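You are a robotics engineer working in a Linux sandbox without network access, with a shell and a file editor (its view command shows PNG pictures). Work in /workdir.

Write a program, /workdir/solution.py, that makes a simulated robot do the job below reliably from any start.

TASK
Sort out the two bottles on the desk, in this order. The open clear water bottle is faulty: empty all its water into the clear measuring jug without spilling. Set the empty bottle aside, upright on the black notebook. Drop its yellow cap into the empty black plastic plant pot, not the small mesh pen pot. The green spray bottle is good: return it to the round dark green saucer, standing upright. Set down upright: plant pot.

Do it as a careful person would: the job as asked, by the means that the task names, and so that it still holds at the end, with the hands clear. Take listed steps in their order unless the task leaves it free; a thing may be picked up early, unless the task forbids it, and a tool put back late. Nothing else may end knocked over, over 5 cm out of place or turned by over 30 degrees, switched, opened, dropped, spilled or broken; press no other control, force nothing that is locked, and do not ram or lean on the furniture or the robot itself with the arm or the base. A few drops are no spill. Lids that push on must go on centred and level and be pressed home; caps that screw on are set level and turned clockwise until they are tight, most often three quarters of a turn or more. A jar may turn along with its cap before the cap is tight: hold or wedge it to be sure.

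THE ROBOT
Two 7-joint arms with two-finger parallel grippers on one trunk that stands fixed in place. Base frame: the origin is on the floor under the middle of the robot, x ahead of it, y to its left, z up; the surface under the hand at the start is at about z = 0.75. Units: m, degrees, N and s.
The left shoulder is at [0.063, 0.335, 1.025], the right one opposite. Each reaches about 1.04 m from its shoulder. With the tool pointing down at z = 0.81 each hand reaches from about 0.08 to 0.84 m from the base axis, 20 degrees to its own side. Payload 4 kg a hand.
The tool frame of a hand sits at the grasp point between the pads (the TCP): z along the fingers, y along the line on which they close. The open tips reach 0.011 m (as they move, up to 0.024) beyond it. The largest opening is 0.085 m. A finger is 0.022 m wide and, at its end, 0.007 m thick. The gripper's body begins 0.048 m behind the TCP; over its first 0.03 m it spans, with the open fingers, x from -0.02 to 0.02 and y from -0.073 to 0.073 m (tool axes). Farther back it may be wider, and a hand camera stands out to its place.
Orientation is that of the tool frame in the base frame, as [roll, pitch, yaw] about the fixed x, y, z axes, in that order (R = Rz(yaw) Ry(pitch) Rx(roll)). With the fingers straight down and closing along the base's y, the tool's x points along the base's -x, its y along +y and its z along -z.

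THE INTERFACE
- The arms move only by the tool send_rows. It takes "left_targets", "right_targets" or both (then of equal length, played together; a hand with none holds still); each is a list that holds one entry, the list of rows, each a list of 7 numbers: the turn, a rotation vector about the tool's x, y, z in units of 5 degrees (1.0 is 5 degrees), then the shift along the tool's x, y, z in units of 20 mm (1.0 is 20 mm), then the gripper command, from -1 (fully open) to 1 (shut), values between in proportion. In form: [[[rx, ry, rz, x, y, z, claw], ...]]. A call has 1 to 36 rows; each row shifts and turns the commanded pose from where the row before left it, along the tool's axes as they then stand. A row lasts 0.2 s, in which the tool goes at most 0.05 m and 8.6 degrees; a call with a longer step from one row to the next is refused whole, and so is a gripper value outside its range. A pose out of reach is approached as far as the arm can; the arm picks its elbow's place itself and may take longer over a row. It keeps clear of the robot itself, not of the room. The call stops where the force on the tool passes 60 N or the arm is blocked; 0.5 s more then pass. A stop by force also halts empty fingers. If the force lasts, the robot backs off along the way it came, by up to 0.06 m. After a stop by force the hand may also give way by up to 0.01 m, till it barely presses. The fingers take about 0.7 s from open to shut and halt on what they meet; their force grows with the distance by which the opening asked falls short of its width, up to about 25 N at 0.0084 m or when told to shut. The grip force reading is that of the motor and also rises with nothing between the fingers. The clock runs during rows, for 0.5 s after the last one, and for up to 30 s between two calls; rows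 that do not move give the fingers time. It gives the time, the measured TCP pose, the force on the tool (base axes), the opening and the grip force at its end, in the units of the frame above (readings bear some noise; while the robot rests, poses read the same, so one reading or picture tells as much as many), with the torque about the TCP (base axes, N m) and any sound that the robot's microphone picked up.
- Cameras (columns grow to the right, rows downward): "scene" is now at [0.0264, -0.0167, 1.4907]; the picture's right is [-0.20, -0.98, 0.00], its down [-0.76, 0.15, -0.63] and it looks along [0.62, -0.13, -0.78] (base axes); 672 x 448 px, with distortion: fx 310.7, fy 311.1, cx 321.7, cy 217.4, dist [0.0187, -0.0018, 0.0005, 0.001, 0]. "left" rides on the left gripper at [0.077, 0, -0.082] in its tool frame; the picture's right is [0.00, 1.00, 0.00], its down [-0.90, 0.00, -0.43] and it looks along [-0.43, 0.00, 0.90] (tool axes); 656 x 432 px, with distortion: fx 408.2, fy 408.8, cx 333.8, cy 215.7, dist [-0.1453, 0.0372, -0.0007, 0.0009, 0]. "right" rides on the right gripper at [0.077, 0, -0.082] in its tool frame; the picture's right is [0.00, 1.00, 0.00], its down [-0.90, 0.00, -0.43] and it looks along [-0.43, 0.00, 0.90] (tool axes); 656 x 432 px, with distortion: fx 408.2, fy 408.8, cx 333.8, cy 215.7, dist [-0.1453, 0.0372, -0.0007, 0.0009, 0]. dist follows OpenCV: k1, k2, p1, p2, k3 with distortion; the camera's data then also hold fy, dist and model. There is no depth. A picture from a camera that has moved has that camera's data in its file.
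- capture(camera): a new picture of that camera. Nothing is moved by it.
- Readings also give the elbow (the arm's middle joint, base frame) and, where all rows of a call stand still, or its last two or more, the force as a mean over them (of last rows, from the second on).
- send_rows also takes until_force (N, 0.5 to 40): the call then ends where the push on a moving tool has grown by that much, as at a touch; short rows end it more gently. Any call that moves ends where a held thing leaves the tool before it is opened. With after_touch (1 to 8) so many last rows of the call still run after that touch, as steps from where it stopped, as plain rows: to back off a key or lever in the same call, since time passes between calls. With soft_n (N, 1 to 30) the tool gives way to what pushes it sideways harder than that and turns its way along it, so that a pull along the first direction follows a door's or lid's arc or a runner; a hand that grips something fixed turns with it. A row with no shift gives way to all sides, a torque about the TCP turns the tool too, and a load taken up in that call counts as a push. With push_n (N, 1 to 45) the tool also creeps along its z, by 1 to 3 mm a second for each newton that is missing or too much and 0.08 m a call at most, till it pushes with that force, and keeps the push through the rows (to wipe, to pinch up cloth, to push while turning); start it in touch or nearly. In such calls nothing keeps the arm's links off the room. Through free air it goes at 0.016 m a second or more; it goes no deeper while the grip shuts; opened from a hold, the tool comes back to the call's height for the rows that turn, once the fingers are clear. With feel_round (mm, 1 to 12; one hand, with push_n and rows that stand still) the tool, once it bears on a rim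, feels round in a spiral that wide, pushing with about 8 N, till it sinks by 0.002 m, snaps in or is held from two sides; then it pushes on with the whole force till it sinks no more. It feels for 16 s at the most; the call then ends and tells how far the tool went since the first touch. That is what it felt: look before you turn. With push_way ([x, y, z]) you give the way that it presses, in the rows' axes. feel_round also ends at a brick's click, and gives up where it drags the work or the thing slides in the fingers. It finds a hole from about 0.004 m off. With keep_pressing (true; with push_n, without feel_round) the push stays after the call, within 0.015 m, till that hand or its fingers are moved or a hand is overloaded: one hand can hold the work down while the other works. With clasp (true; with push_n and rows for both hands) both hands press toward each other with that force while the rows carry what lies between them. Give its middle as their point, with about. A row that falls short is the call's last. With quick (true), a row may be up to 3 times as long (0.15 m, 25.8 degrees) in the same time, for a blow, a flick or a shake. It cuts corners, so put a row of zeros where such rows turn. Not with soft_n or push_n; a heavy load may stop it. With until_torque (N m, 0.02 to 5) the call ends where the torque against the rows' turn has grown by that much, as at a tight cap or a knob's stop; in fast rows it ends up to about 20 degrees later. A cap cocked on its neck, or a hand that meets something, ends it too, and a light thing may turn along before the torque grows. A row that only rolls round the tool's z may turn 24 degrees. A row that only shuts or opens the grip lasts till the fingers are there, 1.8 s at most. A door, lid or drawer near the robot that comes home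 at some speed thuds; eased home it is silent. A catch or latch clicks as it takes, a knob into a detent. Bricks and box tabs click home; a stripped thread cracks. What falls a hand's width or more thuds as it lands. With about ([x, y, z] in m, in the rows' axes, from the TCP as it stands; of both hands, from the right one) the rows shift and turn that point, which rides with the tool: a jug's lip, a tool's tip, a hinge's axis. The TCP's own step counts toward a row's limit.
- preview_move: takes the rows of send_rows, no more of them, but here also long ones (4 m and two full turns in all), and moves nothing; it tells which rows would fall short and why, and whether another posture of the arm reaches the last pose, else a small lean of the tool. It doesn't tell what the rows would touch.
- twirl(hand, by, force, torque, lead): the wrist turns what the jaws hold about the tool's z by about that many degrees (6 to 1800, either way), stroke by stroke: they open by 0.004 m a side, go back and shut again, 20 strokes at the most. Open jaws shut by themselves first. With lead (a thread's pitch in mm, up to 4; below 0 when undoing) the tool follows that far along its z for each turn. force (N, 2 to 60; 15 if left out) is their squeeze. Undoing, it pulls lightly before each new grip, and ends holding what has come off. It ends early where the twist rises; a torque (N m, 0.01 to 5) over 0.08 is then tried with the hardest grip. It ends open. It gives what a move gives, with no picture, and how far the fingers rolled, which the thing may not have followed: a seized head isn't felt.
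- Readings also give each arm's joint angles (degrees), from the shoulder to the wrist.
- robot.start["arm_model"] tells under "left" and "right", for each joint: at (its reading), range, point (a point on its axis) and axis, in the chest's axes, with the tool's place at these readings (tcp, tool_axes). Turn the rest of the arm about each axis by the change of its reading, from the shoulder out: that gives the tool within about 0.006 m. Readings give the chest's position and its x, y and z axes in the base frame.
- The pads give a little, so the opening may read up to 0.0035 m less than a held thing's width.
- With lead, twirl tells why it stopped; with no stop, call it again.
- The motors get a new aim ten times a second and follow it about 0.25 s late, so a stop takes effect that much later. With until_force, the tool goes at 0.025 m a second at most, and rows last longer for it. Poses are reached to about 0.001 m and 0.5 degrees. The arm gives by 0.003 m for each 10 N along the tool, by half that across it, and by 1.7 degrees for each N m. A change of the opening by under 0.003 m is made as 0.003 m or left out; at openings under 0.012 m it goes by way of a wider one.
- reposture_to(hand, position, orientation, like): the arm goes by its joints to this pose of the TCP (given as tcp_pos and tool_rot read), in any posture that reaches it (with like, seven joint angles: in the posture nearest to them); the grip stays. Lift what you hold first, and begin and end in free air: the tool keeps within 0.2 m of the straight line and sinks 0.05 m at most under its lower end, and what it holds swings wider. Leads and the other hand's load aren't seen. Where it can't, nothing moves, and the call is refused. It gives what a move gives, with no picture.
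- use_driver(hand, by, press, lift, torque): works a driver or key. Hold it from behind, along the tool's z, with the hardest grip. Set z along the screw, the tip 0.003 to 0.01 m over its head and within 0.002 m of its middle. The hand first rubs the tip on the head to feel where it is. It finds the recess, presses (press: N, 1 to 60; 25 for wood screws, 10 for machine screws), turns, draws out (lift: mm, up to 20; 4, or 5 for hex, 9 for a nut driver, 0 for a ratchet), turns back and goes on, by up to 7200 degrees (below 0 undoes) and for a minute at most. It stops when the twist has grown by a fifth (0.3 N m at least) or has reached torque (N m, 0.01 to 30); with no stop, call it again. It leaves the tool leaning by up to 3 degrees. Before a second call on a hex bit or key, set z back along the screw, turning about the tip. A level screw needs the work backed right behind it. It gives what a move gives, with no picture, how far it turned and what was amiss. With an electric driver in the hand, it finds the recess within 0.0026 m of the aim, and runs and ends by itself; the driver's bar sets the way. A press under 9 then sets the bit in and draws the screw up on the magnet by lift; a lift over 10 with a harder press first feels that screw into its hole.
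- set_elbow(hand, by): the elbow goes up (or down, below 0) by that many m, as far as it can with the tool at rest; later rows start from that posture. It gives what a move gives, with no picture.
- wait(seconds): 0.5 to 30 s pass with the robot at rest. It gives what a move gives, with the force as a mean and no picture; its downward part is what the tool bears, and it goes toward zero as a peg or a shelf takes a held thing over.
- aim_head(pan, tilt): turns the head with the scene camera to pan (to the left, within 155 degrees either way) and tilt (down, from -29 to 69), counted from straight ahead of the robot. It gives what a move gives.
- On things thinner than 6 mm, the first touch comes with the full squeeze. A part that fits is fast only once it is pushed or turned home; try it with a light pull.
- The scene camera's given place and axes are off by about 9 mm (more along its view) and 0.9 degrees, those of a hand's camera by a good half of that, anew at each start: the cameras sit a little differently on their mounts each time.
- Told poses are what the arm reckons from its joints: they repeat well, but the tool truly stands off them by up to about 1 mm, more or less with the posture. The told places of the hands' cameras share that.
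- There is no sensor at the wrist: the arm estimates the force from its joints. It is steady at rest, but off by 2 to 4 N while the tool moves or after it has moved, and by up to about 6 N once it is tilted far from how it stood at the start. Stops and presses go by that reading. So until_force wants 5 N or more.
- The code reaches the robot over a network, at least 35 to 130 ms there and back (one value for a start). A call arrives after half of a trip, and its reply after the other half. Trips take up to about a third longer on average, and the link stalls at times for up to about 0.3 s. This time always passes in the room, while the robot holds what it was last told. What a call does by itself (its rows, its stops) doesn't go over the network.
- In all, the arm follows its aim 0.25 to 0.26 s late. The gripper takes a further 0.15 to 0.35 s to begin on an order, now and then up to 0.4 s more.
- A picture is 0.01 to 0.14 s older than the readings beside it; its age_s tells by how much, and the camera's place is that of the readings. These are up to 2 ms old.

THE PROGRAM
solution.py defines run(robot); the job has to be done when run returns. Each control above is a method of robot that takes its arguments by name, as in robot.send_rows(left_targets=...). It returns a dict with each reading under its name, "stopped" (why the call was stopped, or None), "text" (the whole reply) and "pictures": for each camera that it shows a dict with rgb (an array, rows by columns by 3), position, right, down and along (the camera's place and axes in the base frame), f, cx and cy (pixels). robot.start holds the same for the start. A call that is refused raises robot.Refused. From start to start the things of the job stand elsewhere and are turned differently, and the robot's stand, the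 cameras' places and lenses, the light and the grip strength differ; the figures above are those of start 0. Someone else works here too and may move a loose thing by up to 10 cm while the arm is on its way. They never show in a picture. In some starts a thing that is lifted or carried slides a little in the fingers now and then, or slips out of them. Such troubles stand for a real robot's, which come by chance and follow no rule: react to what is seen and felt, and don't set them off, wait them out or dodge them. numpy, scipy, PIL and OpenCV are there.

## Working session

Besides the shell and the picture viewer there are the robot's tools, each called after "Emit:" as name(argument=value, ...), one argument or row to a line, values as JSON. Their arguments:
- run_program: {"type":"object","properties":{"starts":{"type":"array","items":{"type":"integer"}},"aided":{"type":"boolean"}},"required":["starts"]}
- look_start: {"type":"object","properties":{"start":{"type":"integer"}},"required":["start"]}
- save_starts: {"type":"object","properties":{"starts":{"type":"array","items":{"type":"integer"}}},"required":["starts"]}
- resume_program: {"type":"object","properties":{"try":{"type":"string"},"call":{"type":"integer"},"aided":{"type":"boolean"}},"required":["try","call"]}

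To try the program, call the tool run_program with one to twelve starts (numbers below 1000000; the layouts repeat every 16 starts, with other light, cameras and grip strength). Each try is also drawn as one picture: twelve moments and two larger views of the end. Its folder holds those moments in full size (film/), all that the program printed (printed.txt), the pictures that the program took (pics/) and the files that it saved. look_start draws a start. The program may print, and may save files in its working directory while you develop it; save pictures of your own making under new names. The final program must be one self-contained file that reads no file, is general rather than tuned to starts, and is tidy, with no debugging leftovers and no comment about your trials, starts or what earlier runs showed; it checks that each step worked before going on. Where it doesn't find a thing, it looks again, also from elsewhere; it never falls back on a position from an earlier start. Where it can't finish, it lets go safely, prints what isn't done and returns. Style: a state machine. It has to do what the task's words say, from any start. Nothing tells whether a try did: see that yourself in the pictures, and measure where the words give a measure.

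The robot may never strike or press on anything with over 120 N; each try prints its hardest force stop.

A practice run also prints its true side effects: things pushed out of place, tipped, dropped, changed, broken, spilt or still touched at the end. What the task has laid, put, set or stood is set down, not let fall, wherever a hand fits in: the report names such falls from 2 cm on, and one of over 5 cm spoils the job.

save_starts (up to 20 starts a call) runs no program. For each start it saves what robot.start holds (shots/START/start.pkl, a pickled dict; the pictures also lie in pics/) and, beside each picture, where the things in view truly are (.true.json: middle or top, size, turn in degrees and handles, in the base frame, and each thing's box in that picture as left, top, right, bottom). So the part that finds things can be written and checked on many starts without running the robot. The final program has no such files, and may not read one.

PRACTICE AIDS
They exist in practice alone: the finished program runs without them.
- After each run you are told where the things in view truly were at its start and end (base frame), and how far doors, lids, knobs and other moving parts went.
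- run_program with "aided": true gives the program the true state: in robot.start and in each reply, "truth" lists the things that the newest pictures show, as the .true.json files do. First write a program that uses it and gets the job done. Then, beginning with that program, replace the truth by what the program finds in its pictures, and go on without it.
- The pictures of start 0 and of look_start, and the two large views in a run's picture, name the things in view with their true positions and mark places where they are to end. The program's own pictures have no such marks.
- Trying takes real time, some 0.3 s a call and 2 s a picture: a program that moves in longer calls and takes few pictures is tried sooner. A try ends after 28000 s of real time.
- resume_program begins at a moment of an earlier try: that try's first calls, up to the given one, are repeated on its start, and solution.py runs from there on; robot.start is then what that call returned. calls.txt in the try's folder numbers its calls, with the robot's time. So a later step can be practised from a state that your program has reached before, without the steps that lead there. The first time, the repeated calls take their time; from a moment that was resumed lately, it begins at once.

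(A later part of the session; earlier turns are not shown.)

```bash
cd /workdir && cat src/60_job.py
```

```text
# ---------------------------------------------------------------- the state machine

STEPS = {
    "pour": "empty the water bottle into the jug",
    "bottle": "stand the water bottle on the notebook",
    "cap": "drop the cap into the plant pot",
    "sprayer": "stand the spray bottle on the saucer",
}
HANDS = {"bottle": "left", "cap": "left", "sprayer": "right"}
FLOORS = {"bottle": CLUTTER_TOP, "cap": DESK - 0.01, "sprayer": DESK + SAUCER_HEIGHT}     # for the hand that holds it
GOALS = {"bottle": ("notebook", NOTEBOOK_HEIGHT), "sprayer": ("saucer", SAUCER_FLOOR)}
LOOKOUTS = [np.array([x, y, DESK]) for y in (0.38, 0.0, -0.38) for x in (0.55, 0.78)]
TRIES = 6           # setbacks that one state may have
MOVED = 0.16        # how far round its last place a thing is looked for first


class Job:
    """Each state is a method that does a step, checks it, and names the next state.

    survey -> take_bottle -> pour -> stand_bottle -> survey -> take_cap -> drop_cap
           -> survey -> take_sprayer -> stand_sprayer -> survey -> end
    A setback leads by recover to a new survey, and one too many to give_up.
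    """

    def __init__(self, robot):
        self.rig = Rig(robot)
        self.eyes = Eyes(self.rig)
        self.things = self.eyes.things
        self.holds = {side: None for side in OTHER}
        self.taken_from = {}
        self.rests = {}             # where each hand was last parked
        self.done = set()
        self.setbacks = Counter()

    def run(self):
        state = "survey"
        while state != "end":
            try:
                state = getattr(self, state)()
            except Setback as setback:
                print(f"{state}: {setback}")
                self.setbacks[state] += 1
                state = "recover" if self.setbacks[state] < TRIES else "give_up"
        for step, words in STEPS.items():
            if step not in self.done:
                print(f"Not done: {words}.")

    # ---- planning

    def space(self, side, hold=None, without=(), **settings):
        """What that arm has to mind with this hold, or with the one that it has."""
        hold, other_hold = hold or self.holds[side], self.holds[OTHER[side]]
        absent = [*without, *(each.name for each in (hold, other_hold) if each)]
        columns = [column for name, thing in self.things.items() if name not in absent
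                   for column in columns_of(name, thing)]
        others = self.rig.balls(OTHER[side])
        if other_hold:
            others = np.vstack([others, placed(other_hold.balls(), *self.rig.pose(OTHER[side]))])
        space = Space(np.reshape(columns, (-1, 4)), others, hand_balls(hold.gap if hold else FULL_GAP),
                      hold.balls() if hold else NO_BALLS, FLOORS[hold.name] if hold else CLUTTER_TOP)
        return replace(space, **settings)

    def search(self, side):
        return Search(self.rig.arms[side], self.rig.joints(side))

    def goal(self, name):
        support, height = GOALS[name]
        return self.things[support].at(height)

    def route(self, name, end):
        """The points by which a thing's foot gets above a spot.

        The heavy spray bottle stays close to the desk, and rises for what it has to cross.
        """
        if name != "sprayer":
            return [at_height(end, HIGH_LEVEL)]
        start, columns = self.things[name].foot, self.space(HANDS[name], without=(name,)).columns
        path = np.linspace(start[:2], end[:2], 20)[:, None]
        crossed = (np.linalg.norm(path - columns[:, :2], axis=2) - columns[:, 2]).min(axis=0) < 0.055
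        low = (columns[crossed, 3] + SAG).max(initial=DESK + 0.027)
        high = max(low, DESK + SAUCER_HEIGHT + SAG)
        rim = end + (start - end) / max(1.0, apart(start, end) / (SAUCER_RADIUS + 0.05))
        return [at_height(rim, low), at_height(rim, high), at_height(end, high)]

    def grasps(self, name):
        thing = self.things[name]
        if not thing.upright:
            return fallen_grasps(name, thing)
        return {"bottle": bottle_grasps, "cap": cap_grasps, "sprayer": sprayer_grasps}[name](thing)

    def lift_level(self, name):
        return self.route(name, self.goal(name))[0][2] if name in GOALS else HIGH_LEVEL

    def plan_take(self, name):
        """The grasp from which the rest of the step goes best."""
        side, grasps = HANDS[name], self.grasps(name)
        floor = CLUTTER_TOP if self.things[name].upright and name != "cap" else DESK - 0.03
        search = self.search(side).swing(stretch(grasps, np.s_[:1]), self.space(side, floor=DESK + 0.18), seeds=36)
        plans = []
        for branch in search.split(lambda way: way.label[1:]):
            kind = [way for way in grasps if way.label[1:] == branch.first[0].label[1:]]
            hold = kind[0].hold
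            space = self.space(side, hold, floor=floor, load=NO_BALLS)
            ways = [replace(lift, label=(way.label, lift.label)) for way in kind
                    for lift in lifts(hold, way.poses[-1], self.lift_level(name))]
            with suppress(Setback):
                branch.glide(stretch(kind, np.s_[1:]), replace(space, hand=hand_balls(hold.opening)), Way.same)
                branch.glide(ways, space, lambda grasp, lift: grasp.label == lift.label[0])
                plans.append(self.plan_use(branch, hold))
                if branch.ease[0] > 0.8:
                    break
        if not plans:
            raise Setback(f"there is no way to take the {name} and go on")
        return max(plans, key=lambda plan: plan.merit)

    def plan_use(self, search, hold):
        """Carries a search on through all that is still to be done with the held thing."""
        if hold.name == "cap":
            return search.glide(cap_drops(self.things["pot"]), self.space("left", hold, without=("pot",)))
        if hold.name == "bottle" and "pour" not in self.done:
            self.plan_pour(search, hold)
        return self.plan_stand(search, hold, self.goal(hold.name))

    def plan_pour(self, search, hold, label=None):
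        space = self.space("left", hold, floor=PIANO_TOP)
        ways = [way for way in pours(hold, self.things["jug"], space) if label in (None, way.label)]
        return search.glide(ways, space).glide(stretch(ways, np.s_[-3::-2]), space, Way.same)

    def plan_stand(self, search, hold, spot):
        side = HANDS[hold.name]
        ways, space = set_downs(hold, spot, self.route(hold.name, spot)), self.space(side, hold)
        search.glide(stretch(ways, np.s_[:-2]), space)
        space = replace(space, hand=hand_balls(hold.opening), load=NO_BALLS)
        return search.glide(stretch(ways, np.s_[-2:]), space, Way.same)

    # ---- looking

    def viewpoint(self, side, target, yaws=range(-180, 180, 30), pitches=(55, 40, 70), distances=(0.45, 0.55)):
        """A posture in which a free hand's camera looks at the target."""
        space = self.space(side, floor=DESK + 0.24)
        ways = view_ways(target, yaws, pitches, distances, space.others)
        return self.search(side).swing(ways, space, seeds=12).first[1]

    def peek(self, side, posture):
        """A view from that posture; the arm comes back afterward."""
        back = self.rig.joints(side)
        self.rig.swing(side, posture)
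        view = self.eyes.view(side)
        self.rig.swing(side, back)
        return view

    def park(self, side):
        """Takes a free hand out of the head's view, to where it overlooks its half of the desk."""
        if side not in self.rests or np.linalg.norm(self.rig.pose(side)[0] - self.rests[side]) > 0.02:
            sign = 1 if side == "left" else -1
            self.rig.swing(side, self.viewpoint(side, np.array([0.62, 0.26 * sign, DESK + 0.03]),
                                                [-sign * yaw for yaw in (55, 70, 85)], (52, 62), (0.58,)))
            self.rests[side] = self.rig.pose(side)[0]

    def seek(self, name, views):
        """Takes closer looks for a thing: where it seems to be, and all over the desk."""
        views, tried = list(views), []
        hint = self.things.get(name) or self.things.get("pot") or Thing(LOOKOUTS[0])
        for lookout in sorted(LOOKOUTS, key=lambda spot: apart(spot, hint.foot)):
            if self.eyes.find(name, views):
                return
            for spot in (self.eyes.hunch, lookout):
                side = "left" if spot[1] >= 0 else "right"
                side = OTHER[side] if self.holds[side] else side
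                if all(apart(spot, old) > 0.08 for old in tried):
                    tried.append(spot)
                    with suppress(Setback):
                        views.append(self.peek(side, self.viewpoint(side, spot, pitches=(60, 72))))
                    if self.eyes.find(name, views):
                        return
        raise Setback(f"the {name} is not to be found")

    def peer_into_pot(self):
        posture = self.viewpoint("left", self.things["pot"].foot, pitches=(84, 78), distances=(0.42, 0.5))
        return self.eyes.cap_in_pot(self.peek("left", posture))

    def confirm(self, name, views, tolerance):
        """Brings a thing's place up to date, and makes sure that it is about where it was."""
        last = self.things[name]
        thing = self.eyes.find(name, views, MOVED)
        if thing is None:
            raise Setback(f"the {name} is no longer seen")
        turned = name == "sprayer" and angle_between(thing.axes[:, 0], last.axes[:, 0]) > 20
        if turned or angle_between(thing.axes[:, 2], last.axes[:, 2]) > 20 or apart(thing.foot, last.foot) > tolerance:
            raise Setback(f"the {name} has moved")
        if name == "jug":       # its clear handle shows best in the survey's views
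            thing.axes = last.axes

    def watch(self, side, name, posture):
        """Has the free hand check where a thing is and how the load sits in the other hand; gives its view."""
        views = [self.peek(OTHER[side], posture), self.eyes.view(side), self.eyes.view("scene")]
        self.holds[side] = self.eyes.as_held(self.held(side), self.rig.pose(side), views)
        self.confirm(name, views[::2], 0.03)
        return views[0]

    def stands_on_goal(self, name):
        thing = self.things[name]
        return thing.upright and apart(thing.foot, self.goal(name)) < 0.05

    # ---- handling

    def feels(self, side):
        """Whether the fingers still feel the held thing, whose last place is noted."""
        hold = self.holds[side]
        self.things[hold.name] = hold.thing(self.rig.pose(side))
        return abs(self.rig.gap(side) - hold.gap) < 0.007

    def held(self, side):
        if not self.feels(side):
            raise Setback(f"the {self.holds[side].name} is not held properly")
        return self.holds[side]

    def take(self, name):
        rig, side = self.rig, HANDS[name]
        plan = self.plan_take(name)
        (grasp, lookout), _, (lift, _) = plan.story[0][:3]
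        rig.swing(side, lookout)
        self.confirm(name, [self.eyes.view(side)], 0.03)
        grasp = labelled(self.grasps(name), grasp.label)
        if grasp.hold.opening < FULL_GAP:
            rig.grip(side, grasp.hold.opening)
        rig.move(side, grasp.poses[1:2], step=0.02)
        self.confirm(name, [self.eyes.view(side)], 0.015)
        grasp = labelled(self.grasps(name), grasp.label)
        rig.reach_in(side, grasp.poses[1:])
        rig.grip(side, 0)
        self.taken_from[name] = self.things[name].foot
        self.holds[side] = grasp.hold
        lift = labelled(lifts(grasp.hold, grasp.poses[-1], self.lift_level(name)), lift.label[1])
        self.held(side)
        rig.move(side, lift.poses, step=0.015, turn_step=4)
        self.held(side)

    def release(self, side, poses):
        """Lets go, draws the hand off along the poses, and opens it wide."""
        opening = self.held(side).opening
        self.rig.grip(side, opening)
        self.holds[side] = None
        self.rig.move(side, poses, step=0.015)
        if opening < FULL_GAP:
            self.rig.grip(side, FULL_GAP)

    def tip_out(self, poses):
        """Tips the bottle along the poses, lets it drain, and rights it again whatever happens."""
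        rig = self.rig
        try:
            rig.move("left", poses[:DRY_TILTS], step=0.02, turn_step=5)
            rig.move("left", poses[DRY_TILTS:-2], step=0.01, turn_step=1.2)
            rig.move("left", poses[-2:], step=0.01, turn_step=2)
            rig.call("wait", seconds=3)
            self.held("left")
        finally:
            tilt = angle_between(self.holds["left"].thing(rig.pose("left")).axes[:, 2], UP)
            passed = [pose for pose, each in zip(poses, POUR_TILTS) if each < max(tilt - 3, 1)]
            rig.move("left", passed[::-1], step=0.02)

    def carry(self, side, spot):
        """Brings the held thing to hover over a spot, and tells the way's label."""
        way, _ = self.plan_stand(self.search(side), self.held(side), spot).first
        self.rig.move(side, way.poses[:-1], step=0.018, turn_step=4)
        return way.label

    def set_down(self, side, spot, label):
        hover, down, *off = labelled(set_downs(self.held(side), spot), label).poses
        self.rig.move(side, [hover], step=0.01, turn_step=3)
        self.rig.lower_till_touch(side, down)
        self.release(side, off)

    def stand(self, name):
        side = HANDS[name]
        label = self.carry(side, self.goal(name))
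        self.watch(side, GOALS[name][0], self.viewpoint(OTHER[side], self.goal(name) + 0.11 * UP))
        self.set_down(side, self.goal(name), label)
        self.done.add(name)
        return "survey"

    def put_back(self, side):
        """Stands the held thing where it was taken from, or else right below the hand."""
        rig, hold = self.rig, self.held(side)
        for spot in (self.taken_from[hold.name], self.things[hold.name].foot):
            spot = at_height(spot, self.eyes.support(spot[None])[0])
            with suppress(Setback):
                self.set_down(side, spot, self.carry(side, spot))
                return
        rig.lower_till_touch(side, self.held(side).at_level(rig.pose(side), DESK))
        self.release(side, [backed(rig.pose(side), 0.085)])

    def clear_hand(self, side):
        """Draws an empty hand back and up from among the things, and opens it."""
        rig = self.rig
        if 0.004 < rig.gap(side) < FULL_GAP - 0.02:
            rig.grip(side, rig.gap(side) + 0.02)
        if rig.pose(side)[0][2] < DESK + 0.3:
            off = backed(rig.pose(side), 0.07)
            with suppress(Setback):
                rig.move(side, [off, raised(off, max(0.0, DESK + 0.3 - off[0][2]))], step=0.015)
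        rig.grip(side, FULL_GAP)

    # ---- states

    def survey(self):
        """Looks over the desk, checks what has been done, and picks the next step."""
        for side in ("right", "left"):
            if not self.holds[side]:
                self.park(side)
        self.rig.call("aim_head", pan=0, tilt=50)
        views = self.eyes.all_views()
        held = [hold.name for hold in self.holds.values() if hold]
        seen = [name for name in LOOKS if name in held or name == "cap" and name in self.done
                or self.eyes.find(name, views)]

        def need(*names):
            for name in names:
                if name not in seen:
                    self.seek(name, views)
                    seen.append(name)

        for name in self.done & GOALS.keys():
            need(GOALS[name][0], name)
            if not self.stands_on_goal(name):
                self.done.remove(name)
                raise Setback(f"the {name} does not stand on the {GOALS[name][0]}")
        if "bottle" not in self.done:
            need("pot", "sprayer", "notebook", "bottle", *(() if "pour" in self.done else ("jug",)))
            return "take_bottle" if "bottle" not in held else "stand_bottle" if "pour" in self.done else "pour"
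        if "cap" not in self.done:
            need("pot")
            if "cap" not in seen and self.peer_into_pot():
                self.done.add("cap")
                return "survey"
            need("cap")
            return "drop_cap" if "cap" in held else "take_cap"
        if "sprayer" not in self.done:
            need("saucer", "sprayer")
            return "stand_sprayer" if "sprayer" in held else "take_sprayer"
        return "end"

    def take_bottle(self):
        self.take("bottle")
        return "stand_bottle" if "pour" in self.done else "pour"

    def pour(self):
        """A bottle that gives no water when tipped out a second time is empty."""
        way, _ = self.plan_use(self.search("left"), self.held("left")).first
        self.rig.move("left", way.poses[:1], step=0.02, turn_step=5)
        mouth = self.things["jug"].at(JUG_HEIGHT)
        posture = self.viewpoint("right", mouth, pitches=(50, 40, 62), distances=(0.5, 0.58))
        for _ in range(2):
            before = self.watch("left", "jug", posture)
            self.tip_out(self.plan_pour(self.search("left"), self.holds["left"], way.label).first[0].poses)
            if self.eyes.water_came(before, self.peek("right", posture)):
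                break
            print("pour: no water is seen to have come into the jug")
        self.done.add("pour")
        return "stand_bottle"

    def stand_bottle(self):
        return self.stand("bottle")

    def take_cap(self):
        self.take("cap")
        return "drop_cap"

    def drop_cap(self):
        rig = self.rig
        way, _ = self.plan_use(self.search("left"), self.held("left")).first
        rig.move("left", way.poses[:1], step=0.02)
        self.confirm("pot", [self.eyes.view("left")], 0.04)
        way = labelled(cap_drops(self.things["pot"]), way.label)
        rig.move("left", way.poses[:2], step=0.015)
        self.release("left", way.poses[2:])
        del self.things["cap"]
        if not self.eyes.cap_in_pot(self.eyes.view("left")):
            raise Setback("the cap is not seen in the pot")
        self.done.add("cap")
        return "survey"

    def take_sprayer(self):
        self.take("sprayer")
        return "stand_sprayer"

    def stand_sprayer(self):
        return self.stand("sprayer")

    def recover(self):
        """Notes what has been lost and frees the hands; a hold that fails a second time is given up."""
        for side, hold in self.holds.items():
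            if hold and not self.feels(side):
                self.holds[side] = None
            elif hold and hold.doubted:
                self.put_back(side)
            elif hold:
                hold.doubted = True
            if not self.holds[side]:
                self.clear_hand(side)
        return "survey"

    def give_up(self):
        """Sets down what is held and takes the hands away."""
        for side in OTHER:
            with suppress(Setback):
                if self.holds[side]:
                    self.put_back(side)
            self.holds[side] = None
            with suppress(Setback):
                self.clear_hand(side)
                self.park(side)
        return "end"


def run(robot):
    Job(robot).run()
```

```bash
cd /workdir && cat src/40_vision.py
```

```text
# ---------------------------------------------------------------- how things look

def lathe(*profile, sides=16):
    """The corners of a round body from its rings: height and radius, or half widths along x and y."""
    circle = heading(np.arange(sides) * 360 / sides)
    return np.vstack([circle * (ring[1], ring[-1], 0) + ring[0] * UP for ring in profile])


def block(xs, ys, zs):
    return np.array(list(product(xs, ys, zs)), float)


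@dataclass
class Part:
    """A convex piece of a thing, and the tones in one of which it stands out, each with a telling contrast."""
    tones: dict
    corners: np.ndarray
    weight: float = 1.0
    solid: float = 0.5          # its filling's share of the score; the rest is its outline's
    line: bool = False          # its outline is a thin line instead of a step
    screens: bool = False       # it may hide the thing's other parts


@dataclass
class Look:
    """A thing's parts, the bulkiest first, and the score from which it counts as seen."""
    parts: list
    enough: float
    yaws: tuple = (0,)
    lies: tuple = ()            # how it may lie once fallen over: the height of its axis, tilt and roll
    bulk: int = 1               # so many of its parts look much the same at any yaw


LOOKS = {
    "pot": Look([Part({"black": 0.5}, lathe((0, 0.048), (POT_HEIGHT, POT_RADIUS)))], 0.55),
    "notebook": Look([Part({"grey": 0.5}, block((-1, 1), (-1, 1), (0, 1)) * (*NOTEBOOK_HALF, NOTEBOOK_HEIGHT))],
                     0.5, range(0, 180, 15)),
    "saucer": Look([Part({"moss": 0.5}, lathe((0, 0.085), (SAUCER_HEIGHT, SAUCER_RADIUS), sides=24))], 0.55),
    "mug": Look([Part({"blue": 0.5}, lathe((0, 0.038), (0.085, 0.039)))], 0.5),
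    "tambourine": Look([Part({"white": 0.5}, lathe((0.045, 0.098), (0.048, 0.098), sides=24))], 0.65),
    "sprayer": Look([Part({"green": 0.5}, lathe((0, 0.036, 0.022), (0.015, 0.04, 0.025), (0.08, 0.04, 0.025),
                                                (0.135, 0.015))),
                     Part({"white": 0.5}, np.vstack([block((-0.045, 0.02), (-0.012, 0.012), (0.224,)),
                                                     block((-0.045, 0.039), (-0.012, 0.012), (0.197,))]), screens=True),
                     Part({"orange": 0.5}, lathe((0.162, 0.0155), (0.181, 0.0155), sides=12), 0.4),
                     Part({"orange": 0.5}, block((-0.059, -0.046), (-0.008, 0.008), (0.203, 0.219)), 0.5),
                     Part({"orange": 0.5}, block((-0.044, -0.034), (-0.006, 0.006), (0.16, 0.192)), 0.3)],
                    0.45, range(0, 360, 20), ((0.025, 90, 90), (0.025, 90, -90), (0.043, 85, 180))),
    "bottle": Look([Part({"cool": 0.1, "label": 0.35}, lathe((0.06, 0.0325), (0.113, 0.0325)), 1.0, 0.3),
                    Part({"verdure": 0.08, "yellow": 0.25}, lathe((0.195, 0.016), (0.2, 0.016)), 1.3, 0.1),
                    Part({"verdure": 0.03}, lathe((0.112, 0.0325), sides=24), 0.45, 0, line=True),
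                    Part({"verdure": 0.03}, lathe((0.061, 0.0325), sides=24), 0.25, 0, line=True)],
                   0.6, lies=((BOTTLE_RADIUS, 90, 0),)),
    "jug": Look([Part({"glass": 0.14, "verdure": 0.02}, lathe((0, 0.049), (JUG_HEIGHT, JUG_RADIUS), sides=24), 1, 0.1),
                 Part({"glass": 0.16}, lathe((0.003, 0.049), sides=24), 0.8, 0.1),
                 Part({"glass": 0.05}, lathe((JUG_HEIGHT, JUG_RADIUS), sides=24), 1.0, 0, line=True),
                 Part({"glass": 0.14, "verdure": 0.02}, block((0.092, 0.1), (-0.008, 0.008), (0.035, 0.118)), 0.7, 0.3),
                 Part({"glass": 0.14}, block((0.06, 0.096), (-0.008, 0.008), (0.124, 0.133)), 0.4, 0.3)],
                0.5, range(0, 360, 12), bulk=3),
    "cap": Look([Part({"yellow": 0.5}, lathe((0, CAP_RADIUS), (CAP_HEIGHT, CAP_RADIUS - 0.001)))], 0.62),
}
MEMORY_STICK = Look([Part({"yellow": 0.5}, block((-0.02, 0.02), (-0.0095, 0.0095), (0, 0.008)))],
                    0.5, range(0, 180, 20))
TAKEN_RADII = {"pot": 0.065, "mug": 0.055, "tambourine": 0.115, "sprayer": 0.04, "bottle": 0.045, "jug": 0.06}
BALL = lathe((-0.9, 0.45), (0, 1.05), (0.9, 0.45), sides=6)


def hand_bodies(gap):
    """The gripper as convex bodies in the tool frame: the fingers, then the wrist and the camera."""
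    tip, half = fingertip(gap), gap / 2
    pad = block((-0.011, 0.011), (half, half + 0.008), (tip - 0.0375, tip))
    finger = np.vstack([block((-0.008, 0.008), (half, half + 0.014), (tip - 0.012,)),
                        block((-0.018, 0.018), (half - 0.004, half + 0.028), (tip - 0.062,)),
                        block((-0.018, 0.018), (0.005, 0.05 + gap / 6), (-0.08,))])
    return [pad, pad * (1, -1, 1), finger, finger * (1, -1, 1),
            lathe((-0.055, 0.02, 0.04), (-0.1, 0.045), (-0.25, 0.045), sides=8),
            block((0.04, 0.1), (-0.03, 0.03), (-0.17, -0.085))]


def robot_bodies(rig, camera):
    """What of the robot may stand in that camera's way."""
    bodies = []
    for side in OTHER:
        position, axes = rig.pose(side)
        bodies += [position + body @ axes.T for body in hand_bodies(rig.gap(side))[:4 if side == camera else None]]
        if side != camera:
            joints = rig.arms[side].forward(rig.joints(side)[None])[2][0]
            ends = [*joints[1::2], position - 0.2 * axes[:, 2]]
            bodies += [np.vstack([start + 0.05 * BALL, end + 0.05 * BALL]) for start, end in zip(ends, ends[1:])]
    return bodies


# ---------------------------------------------------------------- seeing

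COARSE, FINE = 0.008, 0.002     # how far off an outline may be at the start and the end of a search


def ramp(value, zero, one):
    return np.clip((value - zero) / (one - zero), 0, 1)


def desk_grid(step, area):
    x, y = np.meshgrid(*(np.arange(low, high, step) for low, high in area.T))
    return np.column_stack([x.ravel(), y.ravel(), np.full(x.size, DESK)])


class View:
    """A picture split into tones, with its camera and with what stands in its way."""

    DIRECTIONS = heading(np.arange(24) * 15.0 + 4)[:, :2]
    SPOTS = 40

    def __init__(self, picture, robot=()):
        self.position = np.array(picture["position"], float)
        self.axes = np.array([picture["right"], picture["down"], picture["along"]], float).T
        self.focal = np.array([picture["f"], picture.get("fy", picture["f"])])
        self.centre = np.array([picture["cx"], picture["cy"]])
        self.lens = picture.get("dist", [0.0] * 5)
        self.robot = list(robot)
        self.cover = np.empty(picture["rgb"].shape[:2], np.float32)     # the depth of what is in the way
        self.hide([])
        self.tones = self._tones(picture["rgb"])

    def remounted(self, error):
        """The view with its camera shifted and turned, both in its own axes."""
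        view = copy(self)
        view.position = self.position + self.axes @ error[:3]
        view.axes = self.axes @ Rotation.from_rotvec(error[3:], degrees=True).as_matrix()
        return view

    def project(self, points):
        """The pixels and depths of points."""
        local = (points - self.position) @ self.axes
        depth = np.maximum(local[..., 2], 1e-3)
        x, y = local[..., 0] / depth, local[..., 1] / depth
        k1, k2, p1, p2, k3 = self.lens
        square = np.minimum(x * x + y * y, 2.0)
        swell = 1 + square * (k1 + square * (k2 + square * k3)) + 2 * (p1 * y + p2 * x)
        return np.stack([x * swell + p2 * square, y * swell + p1 * square], axis=-1) * self.focal + self.centre, depth

    def _tones(self, rgb):
        """How much each pixel is of each tone, judged against the desk's wood."""
        red, green, blue = cv2.split(np.log(cv2.GaussianBlur(rgb.astype(np.float32), (0, 0), 0.7) + 4))
        red, blue = red - green, blue - green
        warmth = 0.57 * (red - 0.08) - 0.82 * (blue + 0.19)         # from neutral toward wood
        verdure = -0.82 * (red - 0.08) - 0.57 * (blue + 0.19)       # from both toward green
        pixels = self.project(desk_grid(0.01, DESK_AREA + [[0.08, 0.1], [-0.1, 0]]))[0]
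        wood = np.hstack([self._sample(channel, pixels[:, None]) for channel in (warmth, verdure, green)])
        wood = wood[(np.abs(wood - (0.33, 0, 4.6)) < (0.23, 0.12, 0.8)).all(axis=1)]
        wood = (np.median(wood, axis=0) if len(wood) > 20 else np.array([0.3, 0.0, 4.48])).tolist()
        light, verdure = green - wood[2], verdure - wood[1]
        pale = ramp(cv2.GaussianBlur(warmth, (0, 0), 0.8), wood[0], -0.03)
        limits = {"yellow": [ramp(0.4 * light - blue, 0.65, 1.0), ramp(light, -0.5, -0.2),
                             ramp(red, 0.5, 0.38), ramp(red, -0.15, 0)],
                  "orange": [ramp(blue, -0.75, -1.15), ramp(red, 0.33, 0.48)],
                  "green": [ramp(red, 0.0, -0.3), ramp(blue, -0.2, -0.4), ramp(light, -1.0, -0.7)],
                  "white": [ramp(light, 0.15, 0.45), ramp(blue, -0.52, -0.36)],
                  "label": [ramp(light + 0.6 * pale, 0.15, 0.85), ramp(pale, 0.0, 0.4)],
                  "blue": [ramp(blue, 0.0, 0.25), ramp(red, -0.1, -0.3)],
                  "black": [ramp(light, -0.35, -0.8), ramp(warmth - wood[0], 0.12, -0.05), ramp(verdure, 0.28, 0.18)],
                  "moss": [ramp(verdure, 0.07, 0.2), ramp(light, 0.25, 0), ramp(red, -0.5, -0.3), ramp(blue, 0, -0.1)],
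                  "grey": [ramp(pale, 0.25, 0.75), ramp(light, 0.6, 0.35), ramp(light, -1.1, -0.8),
                           ramp(np.abs(verdure), 0.2, 0.1)]}
        tones = {name: np.min(each, axis=0) for name, each in limits.items()}
        tones["label"] = np.maximum(tones["label"], 0.6 * tones["green"])
        tones["cool"] = -red
        tones["verdure"] = cv2.GaussianBlur(verdure, (0, 0), 0.7)
        tones["glass"] = cv2.GaussianBlur(0.25 * light - 3 * warmth, (0, 0), 0.6)
        tones["metal"] = light - 1.5 * warmth
        return tones

    @staticmethod
    def _sample(image, pixels, smoothing=cv2.INTER_LINEAR):
        """The image's values at the pixels, and zero outside it."""
        grid = np.clip(pixels, -9, 9999).astype(np.float32).reshape(len(pixels), -1, 2)
        return cv2.remap(image, grid, None, smoothing, borderMode=cv2.BORDER_CONSTANT).reshape(pixels.shape[:-1])

    def tone_at(self, tone, points):
        return self._sample(self.tones[tone], self.project(points)[0][:, None])[:, 0]

    def hide(self, bodies):
        """Marks as hidden just what lies behind the robot or these convex bodies."""
        self.cover = np.full_like(self.cover, np.inf)
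        for pixels, depth in sorted(map(self.project, self.robot + bodies), key=lambda body: -body[1].mean()):
            if (depth > 0.02).sum() > 2:
                hull = cv2.convexHull(pixels[depth > 0.02].astype(np.int32))
                cv2.fillConvexPoly(self.cover, hull, float(depth.mean()))

    def _outline(self, pixels):
        """Evenly spaced spots on the hull of each set of pixels, and the outward normals there."""
        corners = np.take_along_axis(pixels, (pixels @ self.DIRECTIONS.T).argmax(axis=1)[..., None], axis=1)
        edges = np.roll(corners, -1, axis=1) - corners
        lengths = np.linalg.norm(edges, axis=2) + 1e-9
        ends = np.cumsum(lengths, axis=1)
        marks = ends[:, -1:] * (np.arange(self.SPOTS) + 0.5) / self.SPOTS
        pick = np.arange(len(pixels))[:, None], (ends[:, None] < marks[..., None]).sum(axis=2)
        along = edges[pick] / lengths[pick][..., None]
        return corners[pick] + along * (marks - ends[pick] + lengths[pick])[..., None], along[..., ::-1] * (1, -1)

    def _match(self, part, pixels, depths, screens, slack):
        """For each pose of a part, how well the picture bears it out and how much of it is in sight."""
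        depth = depths.mean(axis=1, keepdims=True)
        spots, normals = self._outline(pixels)
        spokes = spots - spots.mean(axis=1, keepdims=True)
        step = normals * np.maximum(1.8, slack * self.focal[0] / depth)[..., None]
        within = spots - spokes * np.resize((0.15, 0.55, 0.3, 0.8), self.SPOTS)[:, None]
        places = np.stack([spots, spots - step, spots + step, within, spots + 0.2 * spokes + 2 * step], axis=1)
        seen = (self._sample(self.cover, places[:, 2:4], cv2.INTER_NEAREST) > depth[..., None]).all(axis=1)
        seen &= depths.min(axis=1, keepdims=True) > 0.02
        for screen, screen_depths in screens:
            inside = (spots @ self.DIRECTIONS.T < (screen @ self.DIRECTIONS.T).max(axis=1, keepdims=True)).all(axis=2)
            seen &= ~(inside & (screen_depths.mean(axis=1, keepdims=True) < depth))
        evidence = []
        for tone, contrast in part.tones.items():
            on, inner, outer, filling, halo = np.moveaxis(self._sample(self.tones[tone], places), 1, 0) / contrast
            changes = np.array([on - (inner + outer) / 2 if part.line else inner - outer, (filling - halo) / 2])
            changes = np.clip(changes, -1, 1) * np.interp(np.abs(changes), (4, 8), (1, 0.2))    # glaring ones are alien
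            evidence.append((1 - part.solid, part.solid) @ (changes * seen).mean(axis=2))
        return np.max(evidence, axis=0), seen.mean(axis=1)

    def match(self, parts, feet, axes, slack):
        """The same for a whole thing, by its parts' weights."""
        shapes = [self.project(feet[:, None] + part.corners @ np.swapaxes(axes, 1, 2)) for part in parts]
        results = [self._match(part, *shape, [screen for other, screen in zip(parts, shapes)
                                              if other.screens and other is not part], slack)
                   for part, shape in zip(parts, shapes)]
        return np.average(results, axis=0, weights=[part.weight for part in parts])


def likeness(parts, views, feet, axes, slack):
    """How well the views show a thing at each pose, about 1 at best; glimpses and far views count for less."""
    evidence, seen = np.stack([view.match(parts, feet, axes, slack) for view in views], axis=1)
    nearness = np.array([1 / (0.05 + ((feet - view.position) ** 2).sum(axis=1)) for view in views])
    mean = (nearness * evidence).sum(axis=0) / ((nearness * seen).sum(axis=0) + 0.4)
    return mean * 1.35 * seen.sum(axis=0) / (seen.sum(axis=0) + 0.3)


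def climb(rate, guesses, spread, rounds=12, brood=192):
    """The best-rated parameters near the guesses: ever fewer of them breed ever closer variations."""
    random = np.random.default_rng(0)
    scores = rate(guesses, COARSE)
    for number in range(rounds):
        best = np.argsort(-scores)[:max(1, 32 >> number // 2)]
        changes = random.normal(size=(len(best), brood // len(best), len(spread))) * spread * 0.8 ** number
        young = np.concatenate([guesses[best, None], guesses[best, None] + changes], axis=1)
        rated = rate(young.reshape(-1, len(spread)), max(FINE, COARSE * 0.8 ** number)).reshape(young.shape[:2])
        guesses, scores = young[np.arange(len(best)), rated.argmax(axis=1)], rated.max(axis=1)
    return guesses[scores.argmax()], float(scores.max())


def fit(look, views, area, support, lie=None, leanings=()):
    """The pose in the area at which the views show a thing best, and its score.

    Leanings are discs (centre, radius) with what it adds to the score, or takes from it, to be there.
    A guess is the middle of the bulkiest part over its support, and yaw, tilt and roll.
    """
    middle = look.parts[0].corners[:, 2].mean()
    height, tilt, roll = lie or (middle, 0, 0)

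    def poses(guesses):
        axes = Rotation.from_euler("ZYZ", guesses[:, 3:], degrees=True).as_matrix()
        return guesses[:, :3] + support(guesses[:, :3])[:, None] * UP - middle * axes[:, :, 2], axes

    def rate(guesses, slack, parts=look.parts):
        score = likeness(parts, views, *poses(guesses), slack)
        for centre, radius, bonus in leanings:
            score += bonus * (np.linalg.norm(guesses[:, :2] - centre[:2], axis=1) < radius)
        return score - 0.02 * (np.abs(guesses[:, 2] - height) / 0.01 + np.abs(guesses[:, 4] - tilt) / 6)

    guesses = desk_grid(0.012, area)[:, :2]
    guesses = np.hstack([guesses, np.tile((height, 0, tilt, roll), (len(guesses), 1))])
    yaws = range(0, 360, 15) if lie else look.yaws
    if len(yaws) > 1:
        best = guesses[np.argsort(-rate(guesses, COARSE, look.parts[:look.bulk]))[:50]]
        guesses = np.vstack([best + (0, 0, 0, yaw, 0, 0) for yaw in yaws])
    spread = (0.005, 0.005, 0.003, 5, 2, 6) if lie else (0.005, 0.005, 0, 10, 0, 0)
    guess, score = climb(rate, guesses, np.array(spread), rounds=14 if lie else 12)
    return Thing(*(each[0] for each in poses(guess[None]))), score


def around(point, reach):
    return np.array([point[:2] - reach, point[:2] + reach])


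def level(height):
    """A support that is the same everywhere."""
    return lambda points: np.full(len(points), height)


CAMERAS = ("scene", "left", "right")
MOUNT_ERRORS = np.array([[0.007] * 3 + [0.7] * 3, [0.004] * 3 + [0.4] * 3, [0.004] * 3 + [0.4] * 3])


class Eyes:
    """Takes pictures and keeps track of where the things are."""

    def __init__(self, rig):
        self.rig = rig
        self.things = {}
        self.hunch = None           # the likeliest place of the last thing that was not found
        self.mounts = None          # how each camera truly sits
        self.first_views = [self._as_told(camera, rig.robot.start["pictures"][camera]) for camera in CAMERAS]

    def _as_told(self, camera, picture):
        pads = [] if camera == "scene" else self._pads(View(picture), self.rig.pose(camera), self.rig.gap(camera))
        return camera, View(picture, robot_bodies(self.rig, camera)), pads

    @staticmethod
    def _pads(view, pose, gap):
        """Where the light edges of a hand's open pads are, and where its own camera shows them."""
        position, axes = pose
        edge = block((0.011,), (gap / 2 + 0.0003, gap / 2 + 0.006), (-0.0265, 0.011))
        parts = [Part({"metal": 0.4}, edge * (1, sign, 1), solid=0) for sign in (1, -1)]

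        def rate(shifts, slack):
            return likeness(parts, [view], position + shifts, np.tile(axes, (len(shifts), 1, 1)), slack / 5)

        shift, score = climb(rate, np.random.default_rng(0).normal(0, 0.0045, (1500, 3)), np.full(3, 0.0012), rounds=14)
        points = [position + axes @ part.corners.mean(axis=0) for part in parts]
        return [(point, view.project(point + shift)[0]) for point in points if score > 0.7]

    def _gauge(self, told):
        """Measures how the cameras sit, by the pads and by plain things that several pictures show."""
        sightings = [(camera, view, -1, *pad) for camera, view, pads in told for pad in pads]
        landmarks = [LOOKS[name] for name in ("pot", "notebook", "saucer", "mug", "tambourine", "sprayer")]
        for number, look in enumerate(landmarks):
            rough, middle = fit(look, [told[0][1]], DESK_AREA, level(DESK))[0], look.parts[0].corners[:, 2].mean()
            for camera, view, _ in told:
                thing, _ = fit(look, [view], around(rough.foot, 0.04), level(DESK))
                evidence, seen = view.match(look.parts, thing.foot[None], thing.axes[None], FINE)[:, 0]
                if seen > 0.7 and evidence > 0.58 * seen:
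                    sightings.append((camera, view, number, rough.at(middle), view.project(thing.at(middle))[0]))

        def mounts(unknowns):
            return dict(zip(CAMERAS, unknowns[:18].reshape(3, 6) * MOUNT_ERRORS))

        def misfit(unknowns):
            errors, shifts = mounts(unknowns), np.pad(0.05 * unknowns[18:].reshape(-1, 2), (0, 1))
            misses = [(view.remounted(errors[camera]).project(point + shifts[number])[0] - pixel) / 1.2
                      for camera, view, number, point, pixel in sightings]
            return np.concatenate([unknowns, *misses])

        self.mounts = mounts(least_squares(misfit, np.zeros(18 + 2 * len(landmarks)), loss="soft_l1").x)

    def view(self, camera):
        return View(self.rig.picture(camera), robot_bodies(self.rig, camera)).remounted(self.mounts[camera])

    def all_views(self):
        """A view from each camera; the first time, the cameras are gauged as well."""
        if self.mounts:
            return [self.view(camera) for camera in CAMERAS]
        told = [self._as_told(camera, self.rig.picture(camera)) for camera in CAMERAS]
        self._gauge(told + self.first_views)
        return [view.remounted(self.mounts[camera]) for camera, view, _ in told]

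    def support(self, points):
        """The level of what lies under each point."""
        levels = np.full(len(points), DESK)
        if "notebook" in self.things:
            local = (points - self.things["notebook"].foot) @ self.things["notebook"].axes
            levels[(np.abs(local[:, :2]) < NOTEBOOK_HALF).all(axis=1)] += NOTEBOOK_HEIGHT
        if "saucer" in self.things:
            levels[np.linalg.norm((points - self.things["saucer"].foot)[:, :2], axis=1) < SAUCER_RADIUS] += SAUCER_FLOOR
        return levels

    def _taken_places(self, name):
        guests = ("bottle", "sprayer") if name in ("notebook", "saucer") else ()
        return [(thing.at(0.06), TAKEN_RADII[other], -0.5) for other, thing in self.things.items()
                if other in TAKEN_RADII and other not in (name, *guests) and thing.foot[2] < CLUTTER_TOP]

    def _hide_others(self, views, *names):
        bodies = [thing.foot + part.corners @ thing.axes.T for name, thing in self.things.items()
                  if name in ("pot", "mug", "sprayer", "bottle") and name not in names for part in LOOKS[name].parts]
        for view in views:
            view.hide(bodies)

    def find(self, name, views, reach=None):
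        """Looks for a thing within reach of its last place, or anywhere, and notes where it is."""
        look, last = LOOKS[name], self.things.get(name)
        area = around(last.at(0.08), reach) if reach else DESK_AREA
        support = self.support if name in ("bottle", "cap", "sprayer") else level(DESK)
        leanings = self._taken_places(name) + ([(last.at(0.08), 0.02, 0.12)] if last else [])
        self._hide_others(views, name)
        thing, score = fit(look, views, area, support, leanings=leanings)
        if name == "cap" and fit(MEMORY_STICK, views, around(thing.foot, 0.02), support)[1] > score:
            for view in views:
                view.hide([thing.foot + 0.035 * BALL + 0.02 * UP])
            thing, score = fit(look, views, area, support, leanings=leanings)
        if score < look.enough + 0.15 or last and not last.upright:
            fallen = [fit(look, views, area, level(DESK), lie, leanings) for lie in look.lies]
            thing, score = max([(thing, score + 0.05), *fallen], key=lambda each: each[1])
            score -= 0.05
        if score < look.enough:
            self.hunch = thing.at(0.03)
            return None
        self.things[name] = thing
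        return thing

    def cap_in_pot(self, view):
        pot = self.things["pot"]
        self._hide_others([view], "pot")
        cap, score = fit(LOOKS["cap"], [view], around(pot.foot, 0.04), level(pot.foot[2] + POT_FLOOR))
        return score > 0.45 and apart(cap.foot, pot.foot) < 0.048

    def water_came(self, before, after):
        """Whether the jug's floor, unlike the desk round it, has changed between two like views."""
        foot = self.things["jug"].at(0.01)
        floor, desk = (foot + lathe(*((0, radius) for radius in radii), sides=36)
                       for radii in ((0.015, 0.025, 0.035, 0.045), (0.08, 0.09, 0.1)))
        floor, desk = (after.tone_at("glass", points) - before.tone_at("glass", points) for points in (floor, desk))
        return np.abs(floor - np.median(desk)).mean() > 0.09

    def as_held(self, hold, pose, views):
        """The hold after any slide or pivot between the pads that the views show."""
        position, axes = pose

        def holds(guesses):
            pivot = Rotation.from_rotvec(guesses[:, 2:] * (0, 1, 0), degrees=True).as_matrix()
            return pivot @ hold.foot + guesses[:, :2] @ np.eye(3)[::2], pivot @ hold.axes

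        def rate(guesses, slack):
            feet, turned = holds(guesses)
            return (likeness(LOOKS[hold.name].parts, views, position + feet @ axes.T, axes @ turned, slack)
                    - np.abs(guesses) @ (1.5, 1.5, 0.003))

        self._hide_others(views, hold.name)
        unchanged = climb(rate, np.zeros((1, 3)), np.array([0.001, 0.001, 0.5]), rounds=8)[1]
        guesses = block(np.linspace(-0.03, 0.03, 13), np.linspace(-0.03, 0.03, 13), np.linspace(-30, 30, 13))
        guess, score = climb(rate, guesses, np.array([0.003, 0.003, 2]))
        if score < max(0.5, unchanged + 0.15):
            return hold
        foot, turned = (each[0] for each in holds(guess[None]))
        return replace(hold, foot=foot, axes=turned)
```

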